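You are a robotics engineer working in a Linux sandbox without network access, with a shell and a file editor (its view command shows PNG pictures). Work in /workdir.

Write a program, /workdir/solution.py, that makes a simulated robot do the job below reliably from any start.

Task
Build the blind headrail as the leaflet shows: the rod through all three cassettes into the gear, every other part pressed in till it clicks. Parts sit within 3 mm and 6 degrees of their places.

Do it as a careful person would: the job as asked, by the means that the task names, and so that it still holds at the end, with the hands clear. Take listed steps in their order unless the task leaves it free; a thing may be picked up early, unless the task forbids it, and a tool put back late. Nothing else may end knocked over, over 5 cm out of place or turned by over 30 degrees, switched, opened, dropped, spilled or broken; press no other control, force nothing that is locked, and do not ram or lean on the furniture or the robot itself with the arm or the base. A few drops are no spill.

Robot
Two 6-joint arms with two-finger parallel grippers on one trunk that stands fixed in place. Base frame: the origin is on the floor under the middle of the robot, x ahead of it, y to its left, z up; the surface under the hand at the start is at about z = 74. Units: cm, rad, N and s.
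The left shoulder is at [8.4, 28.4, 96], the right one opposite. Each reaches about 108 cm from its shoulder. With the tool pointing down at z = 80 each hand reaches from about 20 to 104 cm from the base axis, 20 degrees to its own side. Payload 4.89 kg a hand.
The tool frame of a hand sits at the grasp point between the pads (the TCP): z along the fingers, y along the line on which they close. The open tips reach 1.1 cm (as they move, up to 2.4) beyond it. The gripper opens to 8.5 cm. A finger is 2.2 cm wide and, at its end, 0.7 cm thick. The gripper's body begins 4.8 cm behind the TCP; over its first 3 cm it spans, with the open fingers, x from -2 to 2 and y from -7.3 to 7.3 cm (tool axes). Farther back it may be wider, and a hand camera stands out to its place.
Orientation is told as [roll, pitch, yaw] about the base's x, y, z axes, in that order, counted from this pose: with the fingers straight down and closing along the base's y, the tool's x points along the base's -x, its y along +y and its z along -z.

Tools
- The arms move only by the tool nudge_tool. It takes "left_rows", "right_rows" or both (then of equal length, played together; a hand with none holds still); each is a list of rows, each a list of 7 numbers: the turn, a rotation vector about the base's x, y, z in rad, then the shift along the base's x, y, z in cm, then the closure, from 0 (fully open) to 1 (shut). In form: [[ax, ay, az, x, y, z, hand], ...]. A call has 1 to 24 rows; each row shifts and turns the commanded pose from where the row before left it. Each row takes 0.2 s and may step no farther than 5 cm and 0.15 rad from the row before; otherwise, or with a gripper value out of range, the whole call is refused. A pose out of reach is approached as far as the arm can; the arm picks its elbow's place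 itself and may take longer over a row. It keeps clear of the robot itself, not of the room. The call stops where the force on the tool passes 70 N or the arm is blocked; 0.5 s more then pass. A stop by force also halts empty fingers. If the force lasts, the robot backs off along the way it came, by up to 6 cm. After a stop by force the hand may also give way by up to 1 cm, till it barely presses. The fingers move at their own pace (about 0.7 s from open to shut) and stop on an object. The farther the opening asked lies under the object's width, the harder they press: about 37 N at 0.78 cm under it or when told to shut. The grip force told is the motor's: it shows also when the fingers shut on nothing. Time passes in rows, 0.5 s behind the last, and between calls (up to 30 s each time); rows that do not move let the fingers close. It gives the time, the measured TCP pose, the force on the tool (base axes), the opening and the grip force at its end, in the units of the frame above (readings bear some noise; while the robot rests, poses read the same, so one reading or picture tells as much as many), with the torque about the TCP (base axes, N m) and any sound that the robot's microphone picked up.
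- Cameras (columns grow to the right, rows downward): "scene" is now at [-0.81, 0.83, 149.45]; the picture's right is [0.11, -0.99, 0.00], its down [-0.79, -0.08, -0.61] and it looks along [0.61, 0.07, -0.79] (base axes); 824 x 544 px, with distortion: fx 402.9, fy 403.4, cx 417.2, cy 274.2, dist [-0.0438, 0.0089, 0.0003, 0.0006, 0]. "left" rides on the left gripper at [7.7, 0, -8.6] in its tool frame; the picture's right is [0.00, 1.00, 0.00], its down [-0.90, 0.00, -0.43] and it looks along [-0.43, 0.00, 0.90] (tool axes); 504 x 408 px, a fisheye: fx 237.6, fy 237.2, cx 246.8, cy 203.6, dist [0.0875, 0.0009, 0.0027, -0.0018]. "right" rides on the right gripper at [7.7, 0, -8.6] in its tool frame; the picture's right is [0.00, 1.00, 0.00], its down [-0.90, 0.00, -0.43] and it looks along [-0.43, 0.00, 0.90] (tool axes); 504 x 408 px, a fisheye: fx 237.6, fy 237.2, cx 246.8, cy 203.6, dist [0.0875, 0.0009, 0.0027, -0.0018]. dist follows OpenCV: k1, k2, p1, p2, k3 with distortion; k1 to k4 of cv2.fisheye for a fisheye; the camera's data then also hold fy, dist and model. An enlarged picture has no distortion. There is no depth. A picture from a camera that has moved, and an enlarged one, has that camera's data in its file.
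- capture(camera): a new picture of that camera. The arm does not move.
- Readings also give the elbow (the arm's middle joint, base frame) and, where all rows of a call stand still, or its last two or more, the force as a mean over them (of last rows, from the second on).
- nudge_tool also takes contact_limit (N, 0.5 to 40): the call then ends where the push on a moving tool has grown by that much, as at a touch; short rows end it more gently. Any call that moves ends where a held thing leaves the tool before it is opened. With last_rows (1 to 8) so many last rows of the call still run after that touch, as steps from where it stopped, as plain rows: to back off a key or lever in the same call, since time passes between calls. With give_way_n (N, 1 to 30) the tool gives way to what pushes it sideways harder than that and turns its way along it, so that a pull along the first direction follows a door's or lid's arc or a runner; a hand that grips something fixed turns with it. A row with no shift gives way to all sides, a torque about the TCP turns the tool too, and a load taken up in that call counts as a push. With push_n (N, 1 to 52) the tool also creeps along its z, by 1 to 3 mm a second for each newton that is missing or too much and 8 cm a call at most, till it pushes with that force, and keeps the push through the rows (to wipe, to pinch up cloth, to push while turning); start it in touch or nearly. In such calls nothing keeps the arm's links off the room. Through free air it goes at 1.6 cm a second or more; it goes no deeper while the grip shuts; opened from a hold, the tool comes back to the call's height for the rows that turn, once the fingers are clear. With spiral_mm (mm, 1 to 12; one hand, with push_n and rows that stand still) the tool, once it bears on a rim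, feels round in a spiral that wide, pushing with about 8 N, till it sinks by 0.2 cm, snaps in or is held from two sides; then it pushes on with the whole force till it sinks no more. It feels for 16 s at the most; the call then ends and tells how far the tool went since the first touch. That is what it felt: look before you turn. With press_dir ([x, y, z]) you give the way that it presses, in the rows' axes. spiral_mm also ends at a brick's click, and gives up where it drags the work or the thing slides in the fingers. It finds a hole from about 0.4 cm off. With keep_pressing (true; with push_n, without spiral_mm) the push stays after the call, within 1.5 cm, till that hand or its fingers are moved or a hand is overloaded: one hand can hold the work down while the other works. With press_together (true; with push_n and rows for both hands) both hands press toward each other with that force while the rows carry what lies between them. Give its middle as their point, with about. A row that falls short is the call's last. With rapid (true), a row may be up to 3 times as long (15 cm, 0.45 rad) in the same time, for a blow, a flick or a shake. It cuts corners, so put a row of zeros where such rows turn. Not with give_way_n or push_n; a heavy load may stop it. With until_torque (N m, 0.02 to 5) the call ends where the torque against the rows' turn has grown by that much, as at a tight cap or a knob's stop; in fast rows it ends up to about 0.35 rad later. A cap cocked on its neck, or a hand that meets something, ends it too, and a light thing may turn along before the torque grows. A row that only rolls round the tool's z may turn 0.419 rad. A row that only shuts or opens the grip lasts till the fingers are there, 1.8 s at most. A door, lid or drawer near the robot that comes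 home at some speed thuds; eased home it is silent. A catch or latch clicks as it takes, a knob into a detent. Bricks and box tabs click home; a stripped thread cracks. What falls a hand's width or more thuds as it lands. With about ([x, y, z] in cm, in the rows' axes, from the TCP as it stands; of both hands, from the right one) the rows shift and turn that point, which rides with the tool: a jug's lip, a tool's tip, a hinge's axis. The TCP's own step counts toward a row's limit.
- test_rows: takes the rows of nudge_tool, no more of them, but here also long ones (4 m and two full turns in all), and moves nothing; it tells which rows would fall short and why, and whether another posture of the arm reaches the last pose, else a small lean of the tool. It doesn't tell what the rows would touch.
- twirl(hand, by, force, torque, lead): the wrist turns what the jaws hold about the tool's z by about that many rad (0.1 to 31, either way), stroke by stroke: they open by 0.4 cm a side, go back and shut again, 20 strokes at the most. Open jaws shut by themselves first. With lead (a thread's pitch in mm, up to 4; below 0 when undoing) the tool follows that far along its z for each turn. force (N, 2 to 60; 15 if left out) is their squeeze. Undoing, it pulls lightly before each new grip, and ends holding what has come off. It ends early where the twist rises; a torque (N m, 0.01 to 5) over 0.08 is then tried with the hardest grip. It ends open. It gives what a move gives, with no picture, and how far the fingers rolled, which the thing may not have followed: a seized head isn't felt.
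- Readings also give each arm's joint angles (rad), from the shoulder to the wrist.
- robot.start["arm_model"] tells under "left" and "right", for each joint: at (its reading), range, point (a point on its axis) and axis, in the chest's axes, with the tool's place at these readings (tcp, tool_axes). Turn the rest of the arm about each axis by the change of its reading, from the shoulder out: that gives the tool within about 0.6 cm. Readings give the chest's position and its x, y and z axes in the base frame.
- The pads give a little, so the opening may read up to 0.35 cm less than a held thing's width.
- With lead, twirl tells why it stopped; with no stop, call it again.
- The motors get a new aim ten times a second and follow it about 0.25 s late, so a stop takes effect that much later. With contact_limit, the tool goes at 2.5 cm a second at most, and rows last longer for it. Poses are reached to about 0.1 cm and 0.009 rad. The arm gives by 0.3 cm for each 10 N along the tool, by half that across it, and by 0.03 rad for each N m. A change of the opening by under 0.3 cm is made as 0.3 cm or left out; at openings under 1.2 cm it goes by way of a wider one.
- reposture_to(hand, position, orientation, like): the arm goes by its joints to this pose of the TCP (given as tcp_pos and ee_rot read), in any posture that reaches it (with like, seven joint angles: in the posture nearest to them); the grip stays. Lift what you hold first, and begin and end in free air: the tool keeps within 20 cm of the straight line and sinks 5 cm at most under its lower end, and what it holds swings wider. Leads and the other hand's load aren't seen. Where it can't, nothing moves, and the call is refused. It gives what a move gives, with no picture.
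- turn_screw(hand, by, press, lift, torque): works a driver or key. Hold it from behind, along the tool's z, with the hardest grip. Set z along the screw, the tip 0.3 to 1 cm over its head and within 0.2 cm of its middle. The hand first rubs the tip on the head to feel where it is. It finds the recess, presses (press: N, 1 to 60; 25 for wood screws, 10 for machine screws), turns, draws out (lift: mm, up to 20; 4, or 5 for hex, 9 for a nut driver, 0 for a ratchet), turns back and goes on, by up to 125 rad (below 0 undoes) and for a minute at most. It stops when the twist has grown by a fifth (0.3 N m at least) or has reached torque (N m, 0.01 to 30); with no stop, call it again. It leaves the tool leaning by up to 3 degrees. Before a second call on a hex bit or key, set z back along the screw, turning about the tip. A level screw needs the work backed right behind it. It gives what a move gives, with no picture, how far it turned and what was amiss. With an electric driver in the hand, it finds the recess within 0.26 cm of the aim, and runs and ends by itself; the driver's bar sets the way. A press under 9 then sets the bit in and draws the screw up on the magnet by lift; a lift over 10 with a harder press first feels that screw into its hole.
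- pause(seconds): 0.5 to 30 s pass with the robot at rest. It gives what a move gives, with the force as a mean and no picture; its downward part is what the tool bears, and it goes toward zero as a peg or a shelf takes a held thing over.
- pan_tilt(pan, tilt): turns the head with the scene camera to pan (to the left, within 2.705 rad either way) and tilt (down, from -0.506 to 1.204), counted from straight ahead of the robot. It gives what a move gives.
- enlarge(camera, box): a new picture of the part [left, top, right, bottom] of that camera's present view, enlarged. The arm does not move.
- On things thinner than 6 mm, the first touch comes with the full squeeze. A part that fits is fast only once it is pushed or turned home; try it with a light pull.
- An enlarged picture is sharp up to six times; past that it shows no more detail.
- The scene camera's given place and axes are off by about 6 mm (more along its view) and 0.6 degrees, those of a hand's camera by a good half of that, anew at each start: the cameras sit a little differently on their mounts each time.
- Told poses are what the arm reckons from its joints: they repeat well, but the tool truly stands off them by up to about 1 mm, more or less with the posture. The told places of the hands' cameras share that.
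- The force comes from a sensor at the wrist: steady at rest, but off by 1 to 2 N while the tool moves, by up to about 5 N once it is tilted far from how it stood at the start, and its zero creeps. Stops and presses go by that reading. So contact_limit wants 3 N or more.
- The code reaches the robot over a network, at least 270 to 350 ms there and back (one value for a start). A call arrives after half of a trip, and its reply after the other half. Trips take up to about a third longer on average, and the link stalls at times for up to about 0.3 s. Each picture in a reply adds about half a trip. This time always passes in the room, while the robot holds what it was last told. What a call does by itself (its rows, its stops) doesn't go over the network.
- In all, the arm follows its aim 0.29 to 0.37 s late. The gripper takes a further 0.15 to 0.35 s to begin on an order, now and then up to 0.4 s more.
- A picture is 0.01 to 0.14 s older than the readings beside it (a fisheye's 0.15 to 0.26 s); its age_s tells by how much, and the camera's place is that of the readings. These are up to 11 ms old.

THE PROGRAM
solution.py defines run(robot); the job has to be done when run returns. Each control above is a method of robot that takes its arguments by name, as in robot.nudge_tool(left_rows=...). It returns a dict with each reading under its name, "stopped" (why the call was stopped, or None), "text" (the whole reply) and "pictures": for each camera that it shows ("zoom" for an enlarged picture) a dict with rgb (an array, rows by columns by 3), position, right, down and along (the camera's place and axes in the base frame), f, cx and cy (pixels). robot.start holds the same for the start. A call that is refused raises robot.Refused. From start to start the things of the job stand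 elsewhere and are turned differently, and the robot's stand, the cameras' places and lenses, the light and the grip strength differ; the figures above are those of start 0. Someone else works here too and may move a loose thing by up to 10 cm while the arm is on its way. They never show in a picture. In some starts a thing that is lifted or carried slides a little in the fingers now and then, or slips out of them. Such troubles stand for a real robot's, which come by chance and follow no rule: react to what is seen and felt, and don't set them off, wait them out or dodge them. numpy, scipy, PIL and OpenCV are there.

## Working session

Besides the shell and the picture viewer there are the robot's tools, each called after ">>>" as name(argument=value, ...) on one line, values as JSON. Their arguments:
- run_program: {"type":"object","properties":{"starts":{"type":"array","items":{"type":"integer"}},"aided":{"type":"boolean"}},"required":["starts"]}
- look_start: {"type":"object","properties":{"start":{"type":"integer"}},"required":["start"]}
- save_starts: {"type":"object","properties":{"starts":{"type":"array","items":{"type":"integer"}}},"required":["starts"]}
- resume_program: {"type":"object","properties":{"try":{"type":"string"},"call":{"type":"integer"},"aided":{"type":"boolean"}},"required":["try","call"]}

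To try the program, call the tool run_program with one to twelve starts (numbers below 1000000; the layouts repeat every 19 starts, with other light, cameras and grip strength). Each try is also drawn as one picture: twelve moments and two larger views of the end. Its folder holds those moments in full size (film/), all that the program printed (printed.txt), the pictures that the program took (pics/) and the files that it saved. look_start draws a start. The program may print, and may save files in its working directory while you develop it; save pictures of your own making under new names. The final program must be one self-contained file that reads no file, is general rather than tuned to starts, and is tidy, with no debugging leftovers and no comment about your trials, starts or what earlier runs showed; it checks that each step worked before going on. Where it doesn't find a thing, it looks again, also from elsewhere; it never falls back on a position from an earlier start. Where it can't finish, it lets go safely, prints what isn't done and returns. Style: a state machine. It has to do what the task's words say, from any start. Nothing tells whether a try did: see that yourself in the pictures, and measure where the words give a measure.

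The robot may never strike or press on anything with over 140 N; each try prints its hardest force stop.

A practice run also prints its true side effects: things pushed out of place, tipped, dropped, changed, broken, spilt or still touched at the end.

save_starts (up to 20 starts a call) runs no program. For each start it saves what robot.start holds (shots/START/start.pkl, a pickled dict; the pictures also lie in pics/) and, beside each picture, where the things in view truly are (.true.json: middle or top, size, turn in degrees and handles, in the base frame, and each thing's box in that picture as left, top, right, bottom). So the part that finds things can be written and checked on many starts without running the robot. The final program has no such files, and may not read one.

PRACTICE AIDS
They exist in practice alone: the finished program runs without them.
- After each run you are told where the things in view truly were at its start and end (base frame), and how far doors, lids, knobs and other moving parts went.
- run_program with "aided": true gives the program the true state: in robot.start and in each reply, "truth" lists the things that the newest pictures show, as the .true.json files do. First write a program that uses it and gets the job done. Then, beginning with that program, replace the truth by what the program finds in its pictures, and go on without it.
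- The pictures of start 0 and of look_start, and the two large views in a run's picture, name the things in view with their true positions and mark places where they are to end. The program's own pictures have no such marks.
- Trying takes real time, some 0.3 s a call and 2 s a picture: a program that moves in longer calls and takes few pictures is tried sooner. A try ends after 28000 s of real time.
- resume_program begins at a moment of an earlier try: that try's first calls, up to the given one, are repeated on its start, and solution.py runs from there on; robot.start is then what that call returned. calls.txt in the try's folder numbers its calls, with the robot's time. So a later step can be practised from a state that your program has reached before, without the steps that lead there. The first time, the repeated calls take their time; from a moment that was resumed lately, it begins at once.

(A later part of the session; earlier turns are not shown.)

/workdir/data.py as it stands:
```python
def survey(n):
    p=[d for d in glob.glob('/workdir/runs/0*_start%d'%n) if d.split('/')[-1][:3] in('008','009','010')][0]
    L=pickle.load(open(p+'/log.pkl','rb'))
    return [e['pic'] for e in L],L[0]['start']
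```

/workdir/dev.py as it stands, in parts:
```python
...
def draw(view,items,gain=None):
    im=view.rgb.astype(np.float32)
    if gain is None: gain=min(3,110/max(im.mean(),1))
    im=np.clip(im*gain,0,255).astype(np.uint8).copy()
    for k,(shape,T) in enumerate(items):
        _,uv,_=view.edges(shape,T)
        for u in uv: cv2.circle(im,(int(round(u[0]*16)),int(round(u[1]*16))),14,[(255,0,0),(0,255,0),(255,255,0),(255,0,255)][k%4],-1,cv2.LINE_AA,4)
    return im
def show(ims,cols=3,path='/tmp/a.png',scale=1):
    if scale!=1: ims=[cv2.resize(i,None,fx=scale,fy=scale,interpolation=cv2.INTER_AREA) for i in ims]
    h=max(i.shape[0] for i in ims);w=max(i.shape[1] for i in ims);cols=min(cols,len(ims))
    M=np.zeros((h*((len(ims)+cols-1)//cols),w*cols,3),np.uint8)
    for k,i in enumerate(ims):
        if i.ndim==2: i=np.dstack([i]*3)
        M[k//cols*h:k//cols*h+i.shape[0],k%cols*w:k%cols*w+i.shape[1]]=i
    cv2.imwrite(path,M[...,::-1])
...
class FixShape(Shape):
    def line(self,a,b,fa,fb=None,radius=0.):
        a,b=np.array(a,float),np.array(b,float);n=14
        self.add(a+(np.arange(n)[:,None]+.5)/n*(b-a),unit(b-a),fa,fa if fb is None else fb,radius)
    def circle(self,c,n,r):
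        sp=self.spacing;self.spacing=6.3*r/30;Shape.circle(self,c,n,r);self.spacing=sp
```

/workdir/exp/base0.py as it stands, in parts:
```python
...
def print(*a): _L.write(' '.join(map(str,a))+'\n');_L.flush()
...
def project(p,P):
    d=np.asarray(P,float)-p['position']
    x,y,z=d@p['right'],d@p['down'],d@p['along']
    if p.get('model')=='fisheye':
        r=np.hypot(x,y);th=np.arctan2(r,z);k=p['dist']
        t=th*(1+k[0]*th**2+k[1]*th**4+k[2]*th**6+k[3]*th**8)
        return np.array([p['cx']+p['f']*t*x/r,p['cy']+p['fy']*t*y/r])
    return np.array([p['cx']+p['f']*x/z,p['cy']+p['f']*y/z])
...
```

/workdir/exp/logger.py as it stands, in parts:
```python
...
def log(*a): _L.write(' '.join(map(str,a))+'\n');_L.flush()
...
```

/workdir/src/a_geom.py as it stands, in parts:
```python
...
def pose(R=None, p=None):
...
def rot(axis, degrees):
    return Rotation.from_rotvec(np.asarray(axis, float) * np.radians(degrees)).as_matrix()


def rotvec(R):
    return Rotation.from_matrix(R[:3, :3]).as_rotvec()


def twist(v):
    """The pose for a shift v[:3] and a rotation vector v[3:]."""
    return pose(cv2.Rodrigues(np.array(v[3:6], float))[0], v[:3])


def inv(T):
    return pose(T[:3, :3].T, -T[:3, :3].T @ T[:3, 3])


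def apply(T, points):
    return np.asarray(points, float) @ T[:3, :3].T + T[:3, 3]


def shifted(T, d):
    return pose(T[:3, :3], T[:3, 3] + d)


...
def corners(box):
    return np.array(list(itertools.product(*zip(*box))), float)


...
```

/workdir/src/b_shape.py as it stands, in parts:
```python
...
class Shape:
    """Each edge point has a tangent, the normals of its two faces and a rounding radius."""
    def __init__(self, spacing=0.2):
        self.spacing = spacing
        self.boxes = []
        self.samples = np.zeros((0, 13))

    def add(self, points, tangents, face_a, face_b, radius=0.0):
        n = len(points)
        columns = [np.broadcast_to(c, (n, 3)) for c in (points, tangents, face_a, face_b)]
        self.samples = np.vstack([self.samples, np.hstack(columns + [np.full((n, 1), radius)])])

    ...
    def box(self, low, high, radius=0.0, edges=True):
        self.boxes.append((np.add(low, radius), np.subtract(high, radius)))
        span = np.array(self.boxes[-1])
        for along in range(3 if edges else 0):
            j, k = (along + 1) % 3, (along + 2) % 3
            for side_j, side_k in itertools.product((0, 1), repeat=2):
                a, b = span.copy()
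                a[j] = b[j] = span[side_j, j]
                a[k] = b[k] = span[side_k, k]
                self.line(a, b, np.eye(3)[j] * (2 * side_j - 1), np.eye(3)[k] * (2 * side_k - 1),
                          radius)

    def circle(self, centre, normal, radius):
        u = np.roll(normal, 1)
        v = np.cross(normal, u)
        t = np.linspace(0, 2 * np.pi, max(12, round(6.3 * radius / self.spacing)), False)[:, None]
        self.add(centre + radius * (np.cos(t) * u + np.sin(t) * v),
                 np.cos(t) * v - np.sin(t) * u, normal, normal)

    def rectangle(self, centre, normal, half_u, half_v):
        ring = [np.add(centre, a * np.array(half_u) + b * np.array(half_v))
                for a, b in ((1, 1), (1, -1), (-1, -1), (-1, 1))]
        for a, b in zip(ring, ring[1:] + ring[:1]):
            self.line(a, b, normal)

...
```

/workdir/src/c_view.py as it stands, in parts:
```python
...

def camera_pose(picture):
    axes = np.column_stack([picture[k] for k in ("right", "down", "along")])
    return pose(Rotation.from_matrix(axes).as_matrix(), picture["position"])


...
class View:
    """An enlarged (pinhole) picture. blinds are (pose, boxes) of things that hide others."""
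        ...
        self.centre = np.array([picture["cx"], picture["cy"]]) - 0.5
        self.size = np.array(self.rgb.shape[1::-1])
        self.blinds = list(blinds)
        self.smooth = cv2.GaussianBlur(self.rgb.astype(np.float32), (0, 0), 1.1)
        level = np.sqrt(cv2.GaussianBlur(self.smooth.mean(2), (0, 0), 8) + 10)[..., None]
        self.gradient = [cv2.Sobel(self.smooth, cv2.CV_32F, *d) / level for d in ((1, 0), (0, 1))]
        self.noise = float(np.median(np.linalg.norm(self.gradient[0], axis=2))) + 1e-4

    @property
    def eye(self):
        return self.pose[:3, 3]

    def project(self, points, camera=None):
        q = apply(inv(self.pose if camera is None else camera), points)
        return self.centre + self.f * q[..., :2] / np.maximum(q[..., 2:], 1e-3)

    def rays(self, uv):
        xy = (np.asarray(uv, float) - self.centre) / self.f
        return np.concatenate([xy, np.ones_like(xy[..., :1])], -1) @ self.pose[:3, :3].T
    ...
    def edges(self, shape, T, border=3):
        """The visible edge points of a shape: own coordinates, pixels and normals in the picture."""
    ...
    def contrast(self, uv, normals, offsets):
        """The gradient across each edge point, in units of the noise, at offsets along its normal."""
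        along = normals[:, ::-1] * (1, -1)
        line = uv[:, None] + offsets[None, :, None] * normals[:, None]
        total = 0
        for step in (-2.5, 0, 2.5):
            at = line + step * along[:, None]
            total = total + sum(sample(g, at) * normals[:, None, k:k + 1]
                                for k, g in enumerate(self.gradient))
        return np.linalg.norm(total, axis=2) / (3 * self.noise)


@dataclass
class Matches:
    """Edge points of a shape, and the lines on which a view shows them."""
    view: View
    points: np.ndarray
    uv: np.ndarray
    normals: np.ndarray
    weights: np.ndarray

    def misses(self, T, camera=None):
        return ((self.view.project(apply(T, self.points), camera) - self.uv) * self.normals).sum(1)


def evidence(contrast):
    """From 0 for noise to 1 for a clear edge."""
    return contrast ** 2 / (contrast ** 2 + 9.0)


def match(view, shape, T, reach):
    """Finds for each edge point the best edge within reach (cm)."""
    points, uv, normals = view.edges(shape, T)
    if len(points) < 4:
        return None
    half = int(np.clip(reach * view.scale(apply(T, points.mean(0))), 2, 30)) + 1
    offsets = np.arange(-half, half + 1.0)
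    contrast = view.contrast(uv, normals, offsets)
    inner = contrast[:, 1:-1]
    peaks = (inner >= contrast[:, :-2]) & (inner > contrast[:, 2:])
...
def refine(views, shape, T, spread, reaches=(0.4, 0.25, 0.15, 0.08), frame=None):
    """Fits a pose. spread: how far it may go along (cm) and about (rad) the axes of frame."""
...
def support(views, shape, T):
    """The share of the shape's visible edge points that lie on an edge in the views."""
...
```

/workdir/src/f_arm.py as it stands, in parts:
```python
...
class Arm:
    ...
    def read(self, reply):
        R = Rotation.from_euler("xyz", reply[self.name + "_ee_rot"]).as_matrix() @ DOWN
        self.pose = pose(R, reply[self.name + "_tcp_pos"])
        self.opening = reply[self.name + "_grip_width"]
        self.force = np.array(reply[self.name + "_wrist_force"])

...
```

View /tmp/a.png

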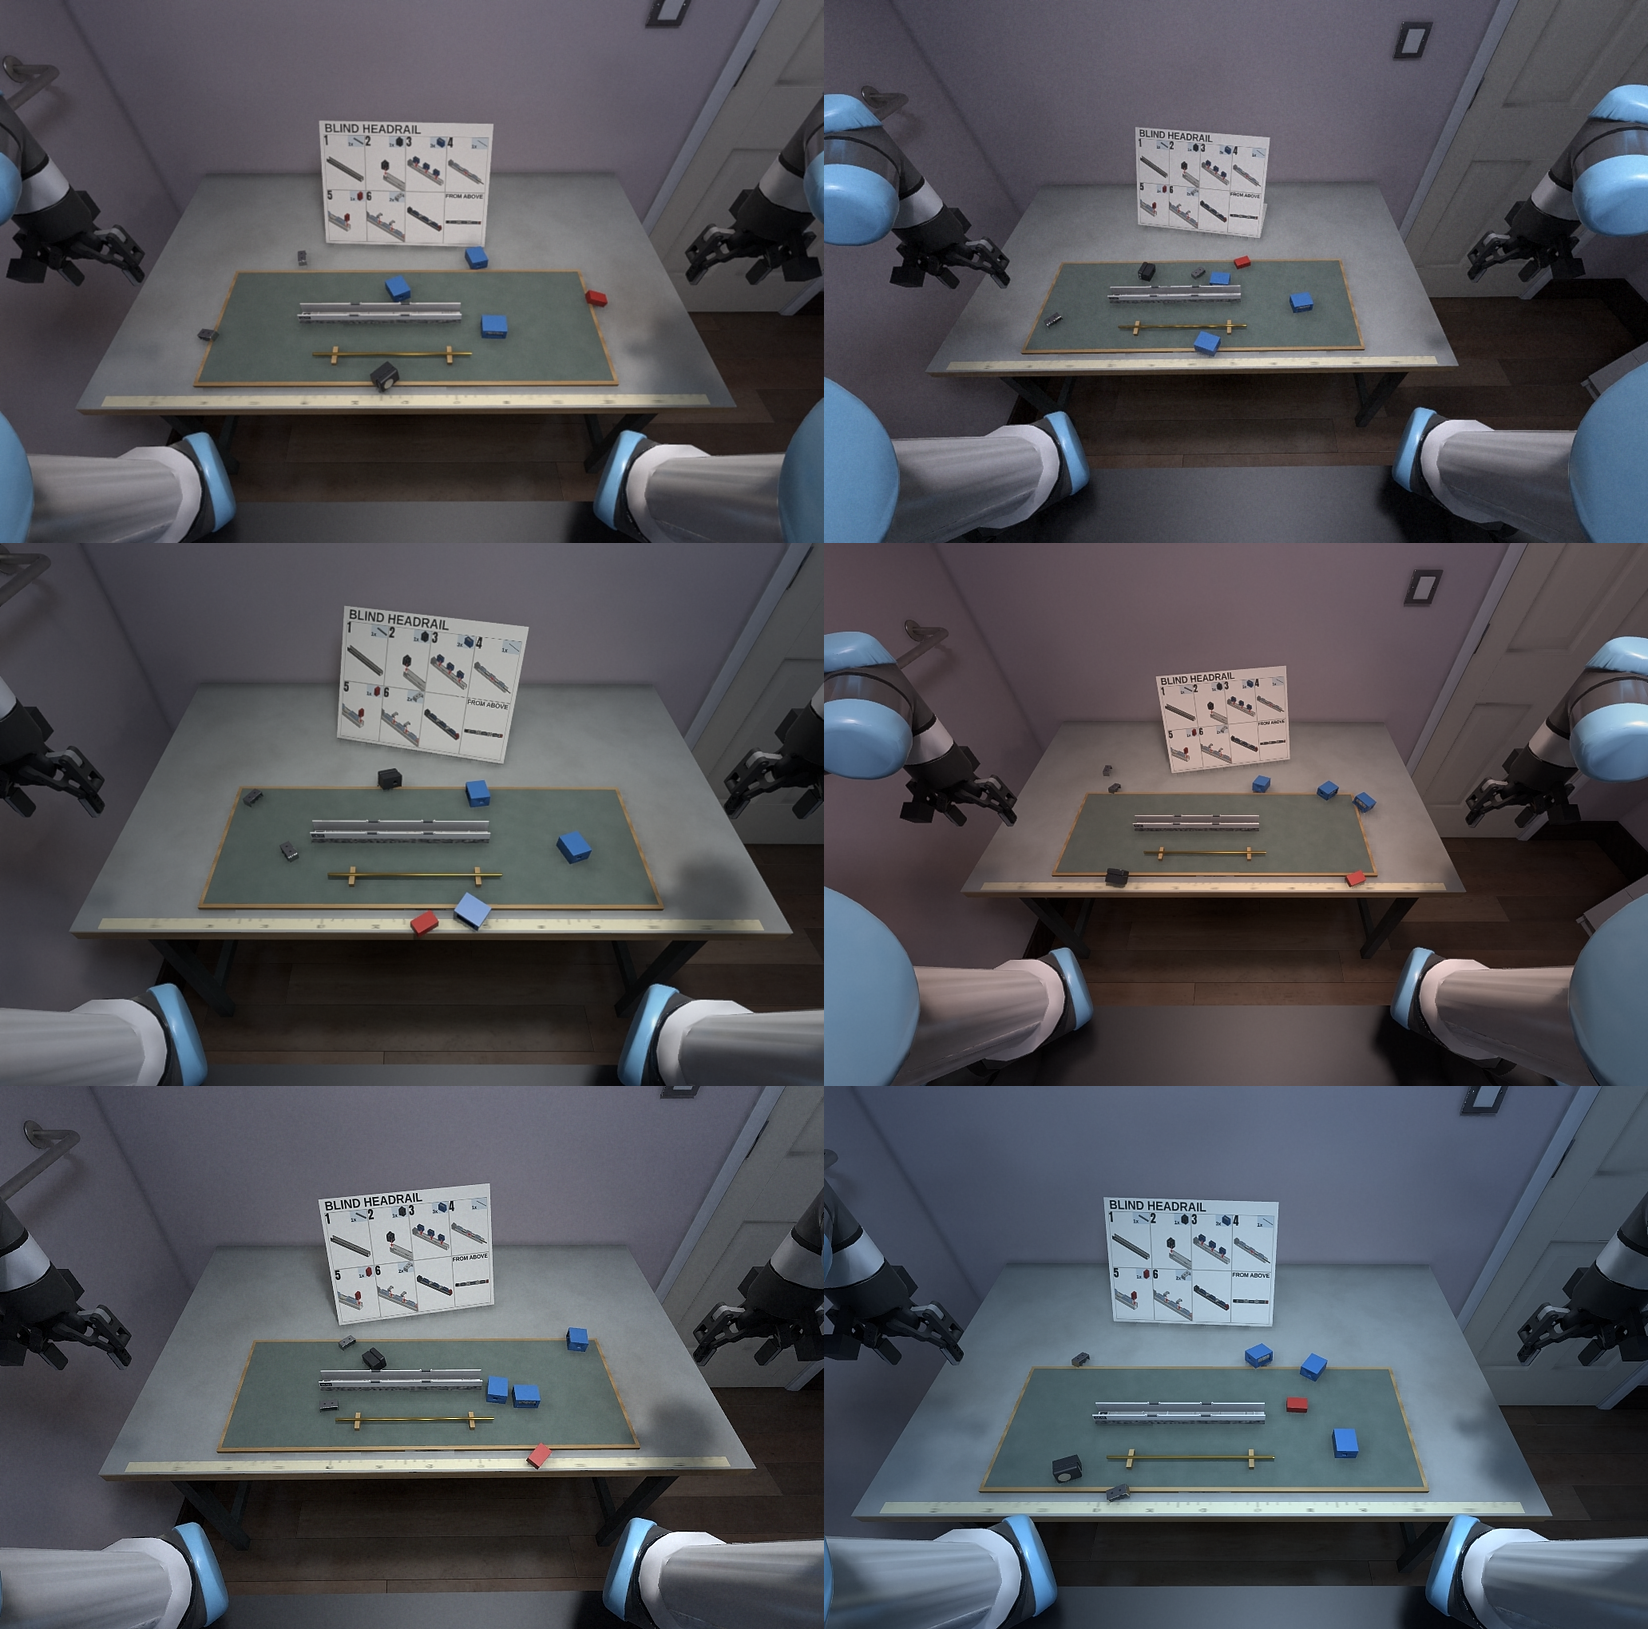

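```bash
cd /workdir && python3 - <<'E'
exec(open('dev.py').read());exec(open('data.py').read())
L=pickle.load(open('runs/007_start1/log.pkl','rb'))
ims=[cv2.resize(np.clip(np.asarray(L[23]['pic']['rgb'])[60:470,60:470,:3]*2.,0,255).astype(np.uint8),(600,600),interpolation=cv2.INTER_CUBIC)]
for n in (0,2,3,5,7,9,12,14,15,16,17):
    pics,tr=survey(n)
    V=[View(p,np.eye(4)) for p in pics[1:]]
    for t in tr:
        if 'plug' in t['name']:
            c=np.array(t['centre'])
            v=max(V,key=lambda v:np.minimum(v.project(c),v.size-v.project(c)).min())
            u=v.project(c);ims.append(cv2.resize(cv2.getRectSubPix(np.ascontiguousarray(v.rgb),(150,150),tuple(map(float,u))),(600,600),interpolation=cv2.INTER_CUBIC))
show(ims,4,scale=.75)
E
ls runs/003_start1/pics runs/004_start1/pics | grep -c png
```

```text
30
```

View /tmp/a.png

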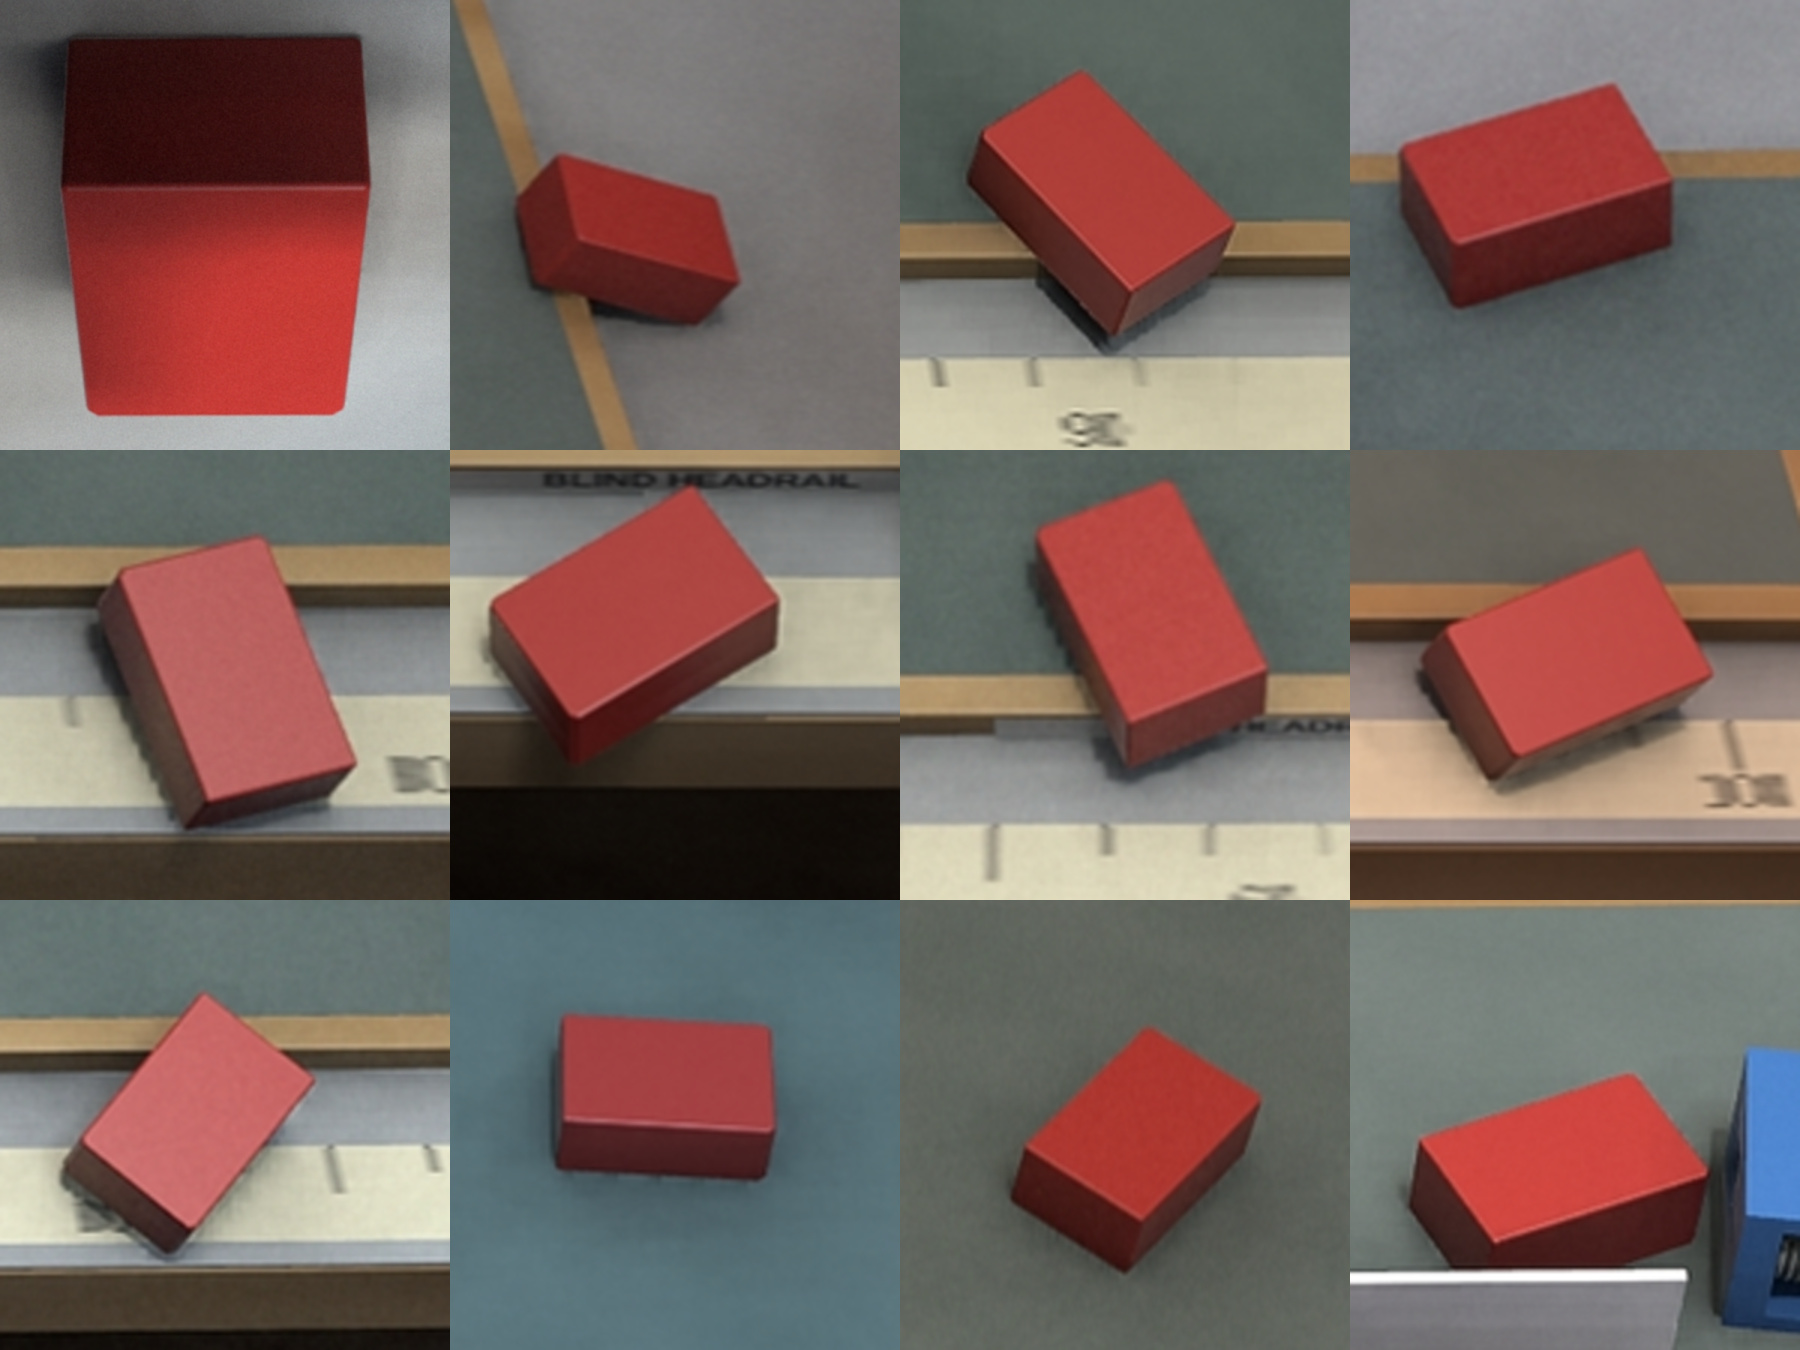

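```bash
cd /workdir && cat > src/d_models.py <<'E'
# ----------------------------------------------------------------------------------------------
# The things of the job. The channel's frame: origin under its middle, x from the gear's end to
# the plug's end, z up. A part's frame: origin in its middle, axes as when it is mounted.
# ----------------------------------------------------------------------------------------------

TABLE_HEIGHT, BOARD_THICKNESS = 74.0, 0.9
BOARD_HALF = np.array([43.0, 16.0])
CHANNEL_HALF_LENGTH, CHANNEL_HALF_WIDTH = 18.0, 1.695
WALL_THICKNESS, WALL_TOP, FLOOR_TOP = 0.228, 3.15, 0.25
CASSETTE_SEATS, CLIP_SEATS, END_SEAT = (-11.2, 0.0, 11.2), (-5.6, 5.6), 16.9
ROD_HALF_LENGTH, ROD_HALF_WIDTH, ROD_HEIGHT = 16.6, 0.25, 1.95
PLUG_CHAMFER = 0.13


def board_shape():
    """The frame of the board: origin on top of its middle, x along it."""
    shape = Shape(1.0)
    for rim in (0.0, 1.0):
        shape.rectangle((0, 0, 0), Z, (BOARD_HALF[0] - rim) * X, (BOARD_HALF[1] - rim) * Y)
    return shape


def leaflet_shape():
    """The frame of the leaflet: origin on the table under its lower edge, x to its back."""
    shape = Shape(1.0)
    up = rot(Y, 25) @ Z * 14.5
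    shape.rectangle(up, rot(Y, 25) @ -X, 21 * Y, up)
    return shape


def channel_shape():
    shape = Shape(0.2)
    end, outer = CHANNEL_HALF_LENGTH, CHANNEL_HALF_WIDTH
    inner = outer - WALL_THICKNESS
    shape.box((-end, -outer, 0), (end, outer, FLOOR_TOP), edges=False)
    for side in (-1, 1):
        low, high = sorted((side * inner, side * outer))
        shape.box((-end, low, 0), (end, high, WALL_TOP), edges=False)
        for y in (low, high):
            for a, b in ((-end, -7.2), (-4.0, 4.0), (7.2, end)):
                shape.line((a, y, WALL_TOP), (b, y, WALL_TOP), Z)
            for x in (-end, end):
                shape.line((x, y, 0.5), (x, y, WALL_TOP - 0.2), np.sign(x) * X)
        for x in (-end, end):
            shape.add([(x, y, WALL_TOP) for y in np.linspace(low, high, 5)[1:-1]], Y, Z, Z)
        for seat, way, face in itertools.product(CLIP_SEATS, (-1, 1), (-1, 1)):
            at = (seat + way, (low + high) / 2 + face * WALL_THICKNESS / 2)
            shape.add([(*at, WALL_TOP - down) for down in (0.12, 0.24, 0.36)], Z, face * Y, face * Y)
        shape.line((side * end, -1.2, FLOOR_TOP), (side * end, 1.2, FLOOR_TOP), Z)
        shape.line((side * end, -1.5, 0), (side * end, 1.5, 0), side * X)
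    for x in CASSETTE_SEATS:
        shape.circle((x, 0, FLOOR_TOP), Z, 0.39, 24)
    return shape


def rod_shape():
    shape = Shape(0.3)
    half = np.array([ROD_HALF_LENGTH, ROD_HALF_WIDTH, ROD_HALF_WIDTH])
    shape.box(-half, half)
    for end in (-1, 1):
        ends = Shape(0.06)
        ends.rectangle(end * half * X, end * X, half * Y, half * Z)
        ends.samples[:, 9:12] = np.round(ends.samples[:, :3] / half * (0, 0.55, 0.55))
        shape.samples = np.vstack([shape.samples, ends.samples])
    return shape


def gear_shape():
    shape = Shape()
    shape.box((-0.25, -1.4, -2.3), (1.75, 1.4, 2.3))
    shape.box((-1.72, -1.68, -2.28), (-0.36, 1.68, 2.28), radius=0.3)
    shape.circle((-1.78, 0, -0.6), -X, 1.1, 36)
    shape.rectangle((1.75, 0, -0.6), X, 0.5 * Y, 0.5 * Z)
    return shape


def cassette_shape():
    shape = Shape()
    shape.box((-2.6, -1.4, -2.1), (2.6, 1.4, 2.1))
    shape.rectangle((0, 0, 2.1), Z, 1.85 * X, 1.04 * Y)
    for end in (-1, 1):
        shape.rectangle((2.6 * end, 0, -0.4), end * X, 0.47 * Y, 0.47 * Z)
    return shape


def plug_shape():
    shape = Shape(0.15)
    shape.box((-0.89, -1.39, -2.19), (0.89, 1.39, 2.19))
    return shape


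def clip_shape():
    shape = Shape(0.15)
    shape.box((-1, -1.975, 0.6), (1, 1.975, 0.8), edges=False)
    shape.rectangle((0, 0, 0.8), Z, X, 1.975 * Y)
    for side in (-1, 1):
        low, high = sorted((side * 1.77, side * 1.975))
        shape.box((-1, low, -0.8), (1, high, 0.6), edges=False)
        shape.circle((0, 0.82 * side, 0.8), Z, 0.24, 12)
        shape.line((-1, 1.975 * side, -0.8), (1, 1.975 * side, -0.8), side * Y, -Z)
        shape.line((side, -1.7, 0.6), (side, 1.7, 0.6), side * X, -Z)
        for end in (-1, 1):
            shape.line((end, 1.975 * side, -0.8), (end, 1.975 * side, 0.8), side * Y, end * X)
            shape.line((end, 1.77 * side, -0.3), (end, 1.77 * side, 0.6), -side * Y, end * X)
    return shape


@dataclass(eq=False)
class Kind:
    """A kind of part. ups: which way is up, in its own axes, where it lies on a level top."""
    name: str
    shape: Shape
    half: np.ndarray
    colour: str
    ups: tuple
    seats: tuple
    seat_height: float
    two_way: bool = True
    grip_shift: float = 0.0

    @property
    def box(self):
        return -self.half, self.half

    def drop(self, R):
        """How far its lowest point is under its middle, when it is turned by R."""
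        return -min((corners(box) @ R[2]).min() for box in self.shape.solid)

    def twins(self, T):
        """The poses that can't be told from T."""
        return [T, T @ pose(rot(Z, 180))] if self.two_way else [T]


GEAR = Kind("gear", gear_shape(), np.array([1.77, 1.68, 2.3]), "dark",
            (rot(Z, 7.6) @ Y, rot(Z, -7.6) @ -Y, Z, -Z, X, -X), (-17.75,), 2.55, False, 1.0)
CASSETTE = Kind("cassette", cassette_shape(), np.array([2.6, 1.4, 2.1]), "blue",
                (Y, Z, -Z, X), CASSETTE_SEATS, 2.35)
PLUG = Kind("plug", plug_shape(), np.array([0.9, 1.4, 2.2]), "red", (X, Y, Z), (END_SEAT,), 2.45)
CLIP = Kind("clip", clip_shape(), np.array([1.0, 1.975, 0.8]), "grey", (Z, -Z, X, Y), CLIP_SEATS, 2.55)
KINDS = (GEAR, CASSETTE, PLUG, CLIP)
BOARD, LEAFLET, CHANNEL, ROD = board_shape(), leaflet_shape(), channel_shape(), rod_shape()


E
python3 - <<'E'
import re
p='/workdir/src/b_shape.py';s=open(p).read()
s=s.replace('''        self.boxes = []
''','''        self.solid, self.boxes = [], []
''').replace('''        self.boxes.append((np.add(low, radius), np.subtract(high, radius)))
''','''        self.solid.append((low, high))
        self.boxes.append((np.add(low, radius), np.subtract(high, radius)))
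''').replace('def circle(self, centre, normal, radius):','def circle(self, centre, normal, radius, count):').replace('max(12, round(6.3 * radius / self.spacing)), False','count, False')
open(p,'w').write(s)
p='/workdir/src/c_view.py';s=open(p).read()
s=s.replace('''        return np.linalg.norm(total, axis=2) / (3 * self.noise)
''','''        return np.linalg.norm(total, axis=2) / (3 * self.noise)

    def edge_maps(self, shrink):
        """For each of the edge directions, a smaller picture of where such an edge is near."""
        if shrink not in self.maps:
            small = cv2.GaussianBlur(self.rgb.astype(np.float32), (0, 0), 0.8 * shrink)
            small = np.sqrt(cv2.resize(small, None, fx=1 / shrink, fy=1 / shrink) + 10)
            gx, gy = (cv2.Sobel(small, cv2.CV_32F, *d) for d in ((1, 0), (0, 1)))
            across = [np.linalg.norm(float(np.cos(a)) * gx + float(np.sin(a)) * gy, axis=2)
                      for a in np.arange(DIRECTIONS) * np.pi / DIRECTIONS]
            noise = max(float(np.median(across[0])), 0.1)
            disc = cv2.getStructuringElement(cv2.MORPH_ELLIPSE, (3, 3))
            maps = []
            for k, c in enumerate(across):
                pure = (c ** 2 / (c ** 2 + across[k - DIRECTIONS // 2] ** 2 + 1e-9)) ** 4
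                sharp = np.maximum(c - 0.8 * cv2.GaussianBlur(c, (0, 0), 3), 0) / noise
                maps.append(cv2.GaussianBlur(cv2.dilate(evidence(sharp) * pure, disc), (0, 0), 0.8))
            self.maps[shrink] = np.pad(maps, ((0, 0), (0, 1), (0, 1)), constant_values=0.2)
        return self.maps[shrink]

    @functools.cached_property
    def colours(self):
        """Pictures of how strongly each point has a colour, against the picture's usual tint."""
        logs = np.log(self.smooth + 8)
        logs -= np.median((logs - logs.mean(2, keepdims=True))[::4, ::4], axis=(0, 1))
        r, g, b = np.moveaxis(logs, 2, 0)
        return {"blue": np.minimum(b - r - 0.1, 1.5 * (b - g)),
                "red": r - np.maximum(g, b) - np.maximum(g - b, 0),
                "brass": np.minimum(g - b - 0.35, 1.0 + g - r)}
''').replace('''+ 1e-4

    @property''','''+ 1e-4
        self.maps = {}

    @property''').replace('''def camera_pose''','''DIRECTIONS = 8


def camera_pose''',1)
s+='''def grid(centre, half, step):
    """Level points round a centre, up to half (one value, or one for x and one for y) away."""
    xs, ys = (np.arange(-round(h / step), round(h / step) + 1) * step for h in np.broadcast_to(half, 2))
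    return np.array([(x, y, 0) for x in xs for y in ys]) + centre


def search(view, shape, seeds, shifts, step):
    """Tries each seed pose at each shift (step cm apart). Gives (score, pose) a seed, best first."""
    shrink = max(1, round(view.scale(seeds[0][:3, 3]) * step / 2.2))
    maps = view.edge_maps(shrink)
    limit = np.array(maps.shape[:0:-1]) - 1
    to_camera = inv(view.pose)
    moves = (shifts @ to_camera[:3, :3].T).astype(np.float32)
    found = []
    for T in seeds:
        points, _, normals = view.edges(shape, T, -1000)
        every = len(points) // 100 + 1
        points, normals = points[::every], normals[::every]
        bins = np.rint(np.arctan2(normals[:, 1], normals[:, 0]) * DIRECTIONS / np.pi).astype(int)
        q = apply(to_camera @ T, points).astype(np.float32)
        gain = np.float32(view.f / shrink) / np.maximum(moves[:, 2:] + q[:, 2], 1)
        u, v = (np.clip((moves[:, k:k + 1] + q[:, k]) * gain + np.float32((view.centre[k] + 0.5) / shrink + 1),
                        0, limit[k] + 1).astype(np.int32) - 1 for k in (0, 1))
        scores = maps[bins % DIRECTIONS, v, u].sum(1) / (len(points) + 5)
        found.append((float(scores.max()), shifted(T, shifts[scores.argmax()])))
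    return sorted(found, key=lambda item: -item[0])


def adjust(views, things, spread, reaches):
    """Fits a camera's error together with the poses of things: (shape, pose, spread) each.

    Gives the camera's correction and the poses; the views are corrected too."""
    first = inv(views[0].told) @ views[0].pose
    scale = np.concatenate([spread] + [s for _, _, s in things])

    def unpack(v):
        steps = [twist(step) for step in (v * scale).reshape(-1, 6)]
        return first @ steps[0], [T @ step for (_, T, _), step in zip(things, steps[1:])]

    v = np.zeros(len(scale))
    for reach, slack in reaches:
        correction, poses = unpack(v)
        found = []
        for view, (k, (shape, _, _)) in itertools.product(views, enumerate(things)):
            view.pose, T = view.told @ correction, poses[k]
            if slack:
                shifts = grid(np.zeros(3), slack, reach)
                T = refine([view], shape, search(view, shape, [T], shifts, reach)[0][1],
                           [0.3, 0.3, 0.3, 0.01, 0.01, 0.01], (reach, reach))
            found += [(k, m) for m in [match(view, shape, T, reach)] if m]

        def misses(v):
            correction, poses = unpack(v)
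            return np.concatenate([m.misses(poses[k], m.view.told @ correction) * np.sqrt(m.weights)
                                   for k, m in found] + [v, v])

        v = least_squares(misses, v, loss="soft_l1", max_nfev=30).x
    correction, poses = unpack(v)
    for view in views:
        view.pose = view.told @ correction
    return correction, poses


'''
open(p,'w').write(s)
E
cat > /tmp/t1.py <<'E'
exec(open('/workdir/dev.py').read());exec(open('/workdir/data.py').read())
import time
ims=[]
for n in range(19):
    pics,tr=survey(n);t0=time.time()
    v=View(pics[0],np.eye(4))
    seeds=[pose(rot(Z,-90+a),[56,0,74.9]) for a in np.arange(-24,25,1.5)]
    r=search(v,BOARD,seeds,grid(np.zeros(3),(22,24),.8),.8)
    B=refine([v],BOARD,r[0][1],[1,1,.5,.01,.01,.03],(.6,.4,.3))
    seeds=[pose(rot(Z,a),B[:3,3]+[28,0,-.9]) for a in np.arange(-30,31,3)]
    r2=search(v,LEAFLET,seeds,grid(np.zeros(3),(16,30),1),1)
    Lf=refine([v],LEAFLET,r2[0][1],[1,1,.5,.01,.1,.05],(1.5,1,.6,.4))
    seeds=[B@pose(rot(Z,a)) for a in np.arange(-15,16,1.5)]
    r3=search(v,CHANNEL,seeds,grid(np.zeros(3),(13,25),.4),.4)
    C=refine([v],CHANNEL,r3[0][1],[1,1,.05,.01,.01,.03],(.4,.3))
    T={t['name']:t for t in tr}
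    print(n,'%.2f %.2f'%(r[0][0],support([v],BOARD,B)),B[:3,3]-T['headrail work board']['centre'],'%.2f %.2f'%(r2[0][0],support([v],LEAFLET,Lf)),Lf[:3,3]-B[:3,3],np.degrees(rotvec(Lf)),'%.2f %.2f'%(r3[0][0],support([v],CHANNEL,C)),C[:3,3]-B[:3,3],round(time.time()-t0,1))
    if n in(0,3,7,12): ims.append(draw(v,[(BOARD,B),(LEAFLET,Lf),(CHANNEL,C)]))
show(ims,2)
E
python3 /tmp/t1.py
```

```text
0 0.76 0.89 [-0.733  0.068 -0.245] 0.85 0.88 [26.931  1.618 -0.604] [-0.13  4.44 -2.65] 0.87 0.80 [ 0.786  6.257 -0.009] 0.6
1 0.82 0.91 [ 1.473 -0.311 -0.054] 0.77 0.87 [29.701 -3.02  -0.65 ] [-0.103  0.316  0.368] 0.88 0.96 [ 0.656  6.185 -0.006] 0.6
2 0.83 0.95 [ 0.169  0.049 -0.646] 0.83 0.89 [31.301 -0.371 -0.163] [-0.093  1.554 -4.06 ] 0.89 0.98 [ 1.797  6.29  -0.004] 0.6
3 0.70 0.89 [ 0.67   0.942 -0.36 ] 0.63 0.70 [31.138  1.847 -0.791] [ 0.216 -1.22  -9.274] 0.87 0.94 [0.777 5.751 0.001] 0.6
4 0.72 0.90 [-0.211 -0.649 -0.301] 0.63 0.75 [29.035 -5.164 -0.702] [-0.079  1.085 12.696] 0.89 0.92 [ 0.782  6.153 -0.004] 0.5
5 0.78 0.93 [-0.505 -0.002  0.171] 0.77 0.88 [30.467  0.507 -0.346] [ -0.225   1.428 -19.44 ] 0.90 0.98 [ 1.386  6.108 -0.002] 0.6
6 0.80 0.90 [-1.225 -1.586  0.136] 0.80 0.88 [31.984 -6.882 -0.748] [-0.075 -1.899  3.366] 0.90 0.65 [0.804 6.481 0.001] 0.6
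7 0.78 0.89 [0.924 1.311 0.064] 0.70 0.85 [31.302  1.362 -0.569] [  0.152  -1.677 -13.361] 0.91 0.94 [1.114 5.427 0.001] 0.6
8 0.81 0.84 [ 2.57  -0.564 -0.436] 0.73 0.74 [30.213  2.947 -0.854] [ 0.22  -0.212 -5.304] 0.89 0.85 [0.604 6.153 0.001] 0.7
9 0.77 0.93 [ 0.744 -0.744  0.113] 0.75 0.86 [27.418 -1.851 -0.811] [  0.023  -0.351 -12.016] 0.88 0.90 [ 1.209  6.27  -0.005] 0.7
10 0.81 0.96 [-0.36   1.178  0.121] 0.80 0.84 [24.807  1.857 -0.509] [ 0.362  4.209 14.886] 0.90 0.80 [ 0.504  5.976 -0.005] 0.6
11 0.77 0.92 [-0.611 -0.267 -0.112] 0.75 0.80 [24.956 -9.08  -0.422] [ 0.3    4.614 13.767] 0.87 0.94 [ 0.626  6.017 -0.003] 0.6
12 0.80 0.93 [ 0.404 -0.036 -0.319] 0.68 0.91 [32.047 -2.78  -0.755] [-0.081 -1.336  9.828] 0.92 0.97 [1.811 6.491 0.004] 0.6
13 0.82 0.90 [-0.375  0.627 -0.4  ] 0.77 0.89 [30.318  2.961 -0.323] [-0.012 -0.013 -6.181] 0.85 0.90 [1.151 5.937 0.005] 0.7
14 0.83 0.94 [-0.656  0.944  0.26 ] 0.80 0.78 [26.014  2.208 -0.739] [ 0.141  3.861 12.249] 0.88 0.94 [ 1.184  6.106 -0.002] 0.6
15 0.79 0.91 [ 0.33  -0.047  0.32 ] 0.78 0.66 [32.348  6.199 -0.926] [ 0.189 -0.102 -2.577] 0.90 0.73 [ 0.704  6.373 -0.002] 0.6
16 0.76 0.86 [-0.81  -0.017 -0.088] 0.81 0.89 [31.679 -2.696 -0.942] [ 0.378  5.551 16.874] 0.88 0.86 [ 0.83   5.599 -0.007] 0.6
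17 0.79 0.92 [-2.22  -0.387 -0.011] 0.80 0.90 [24.712  5.333 -0.97 ] [ 0.274  5.432 17.439] 0.89 0.98 [ 1.812  6.632 -0.004] 0.7
18 0.73 0.92 [-0.591 -0.413  0.034] 0.83 0.81 [30.385 -6.181 -0.671] [-0.001  3.321 10.233] 0.88 0.96 [ 1.625  5.931 -0.003] 0.6
```

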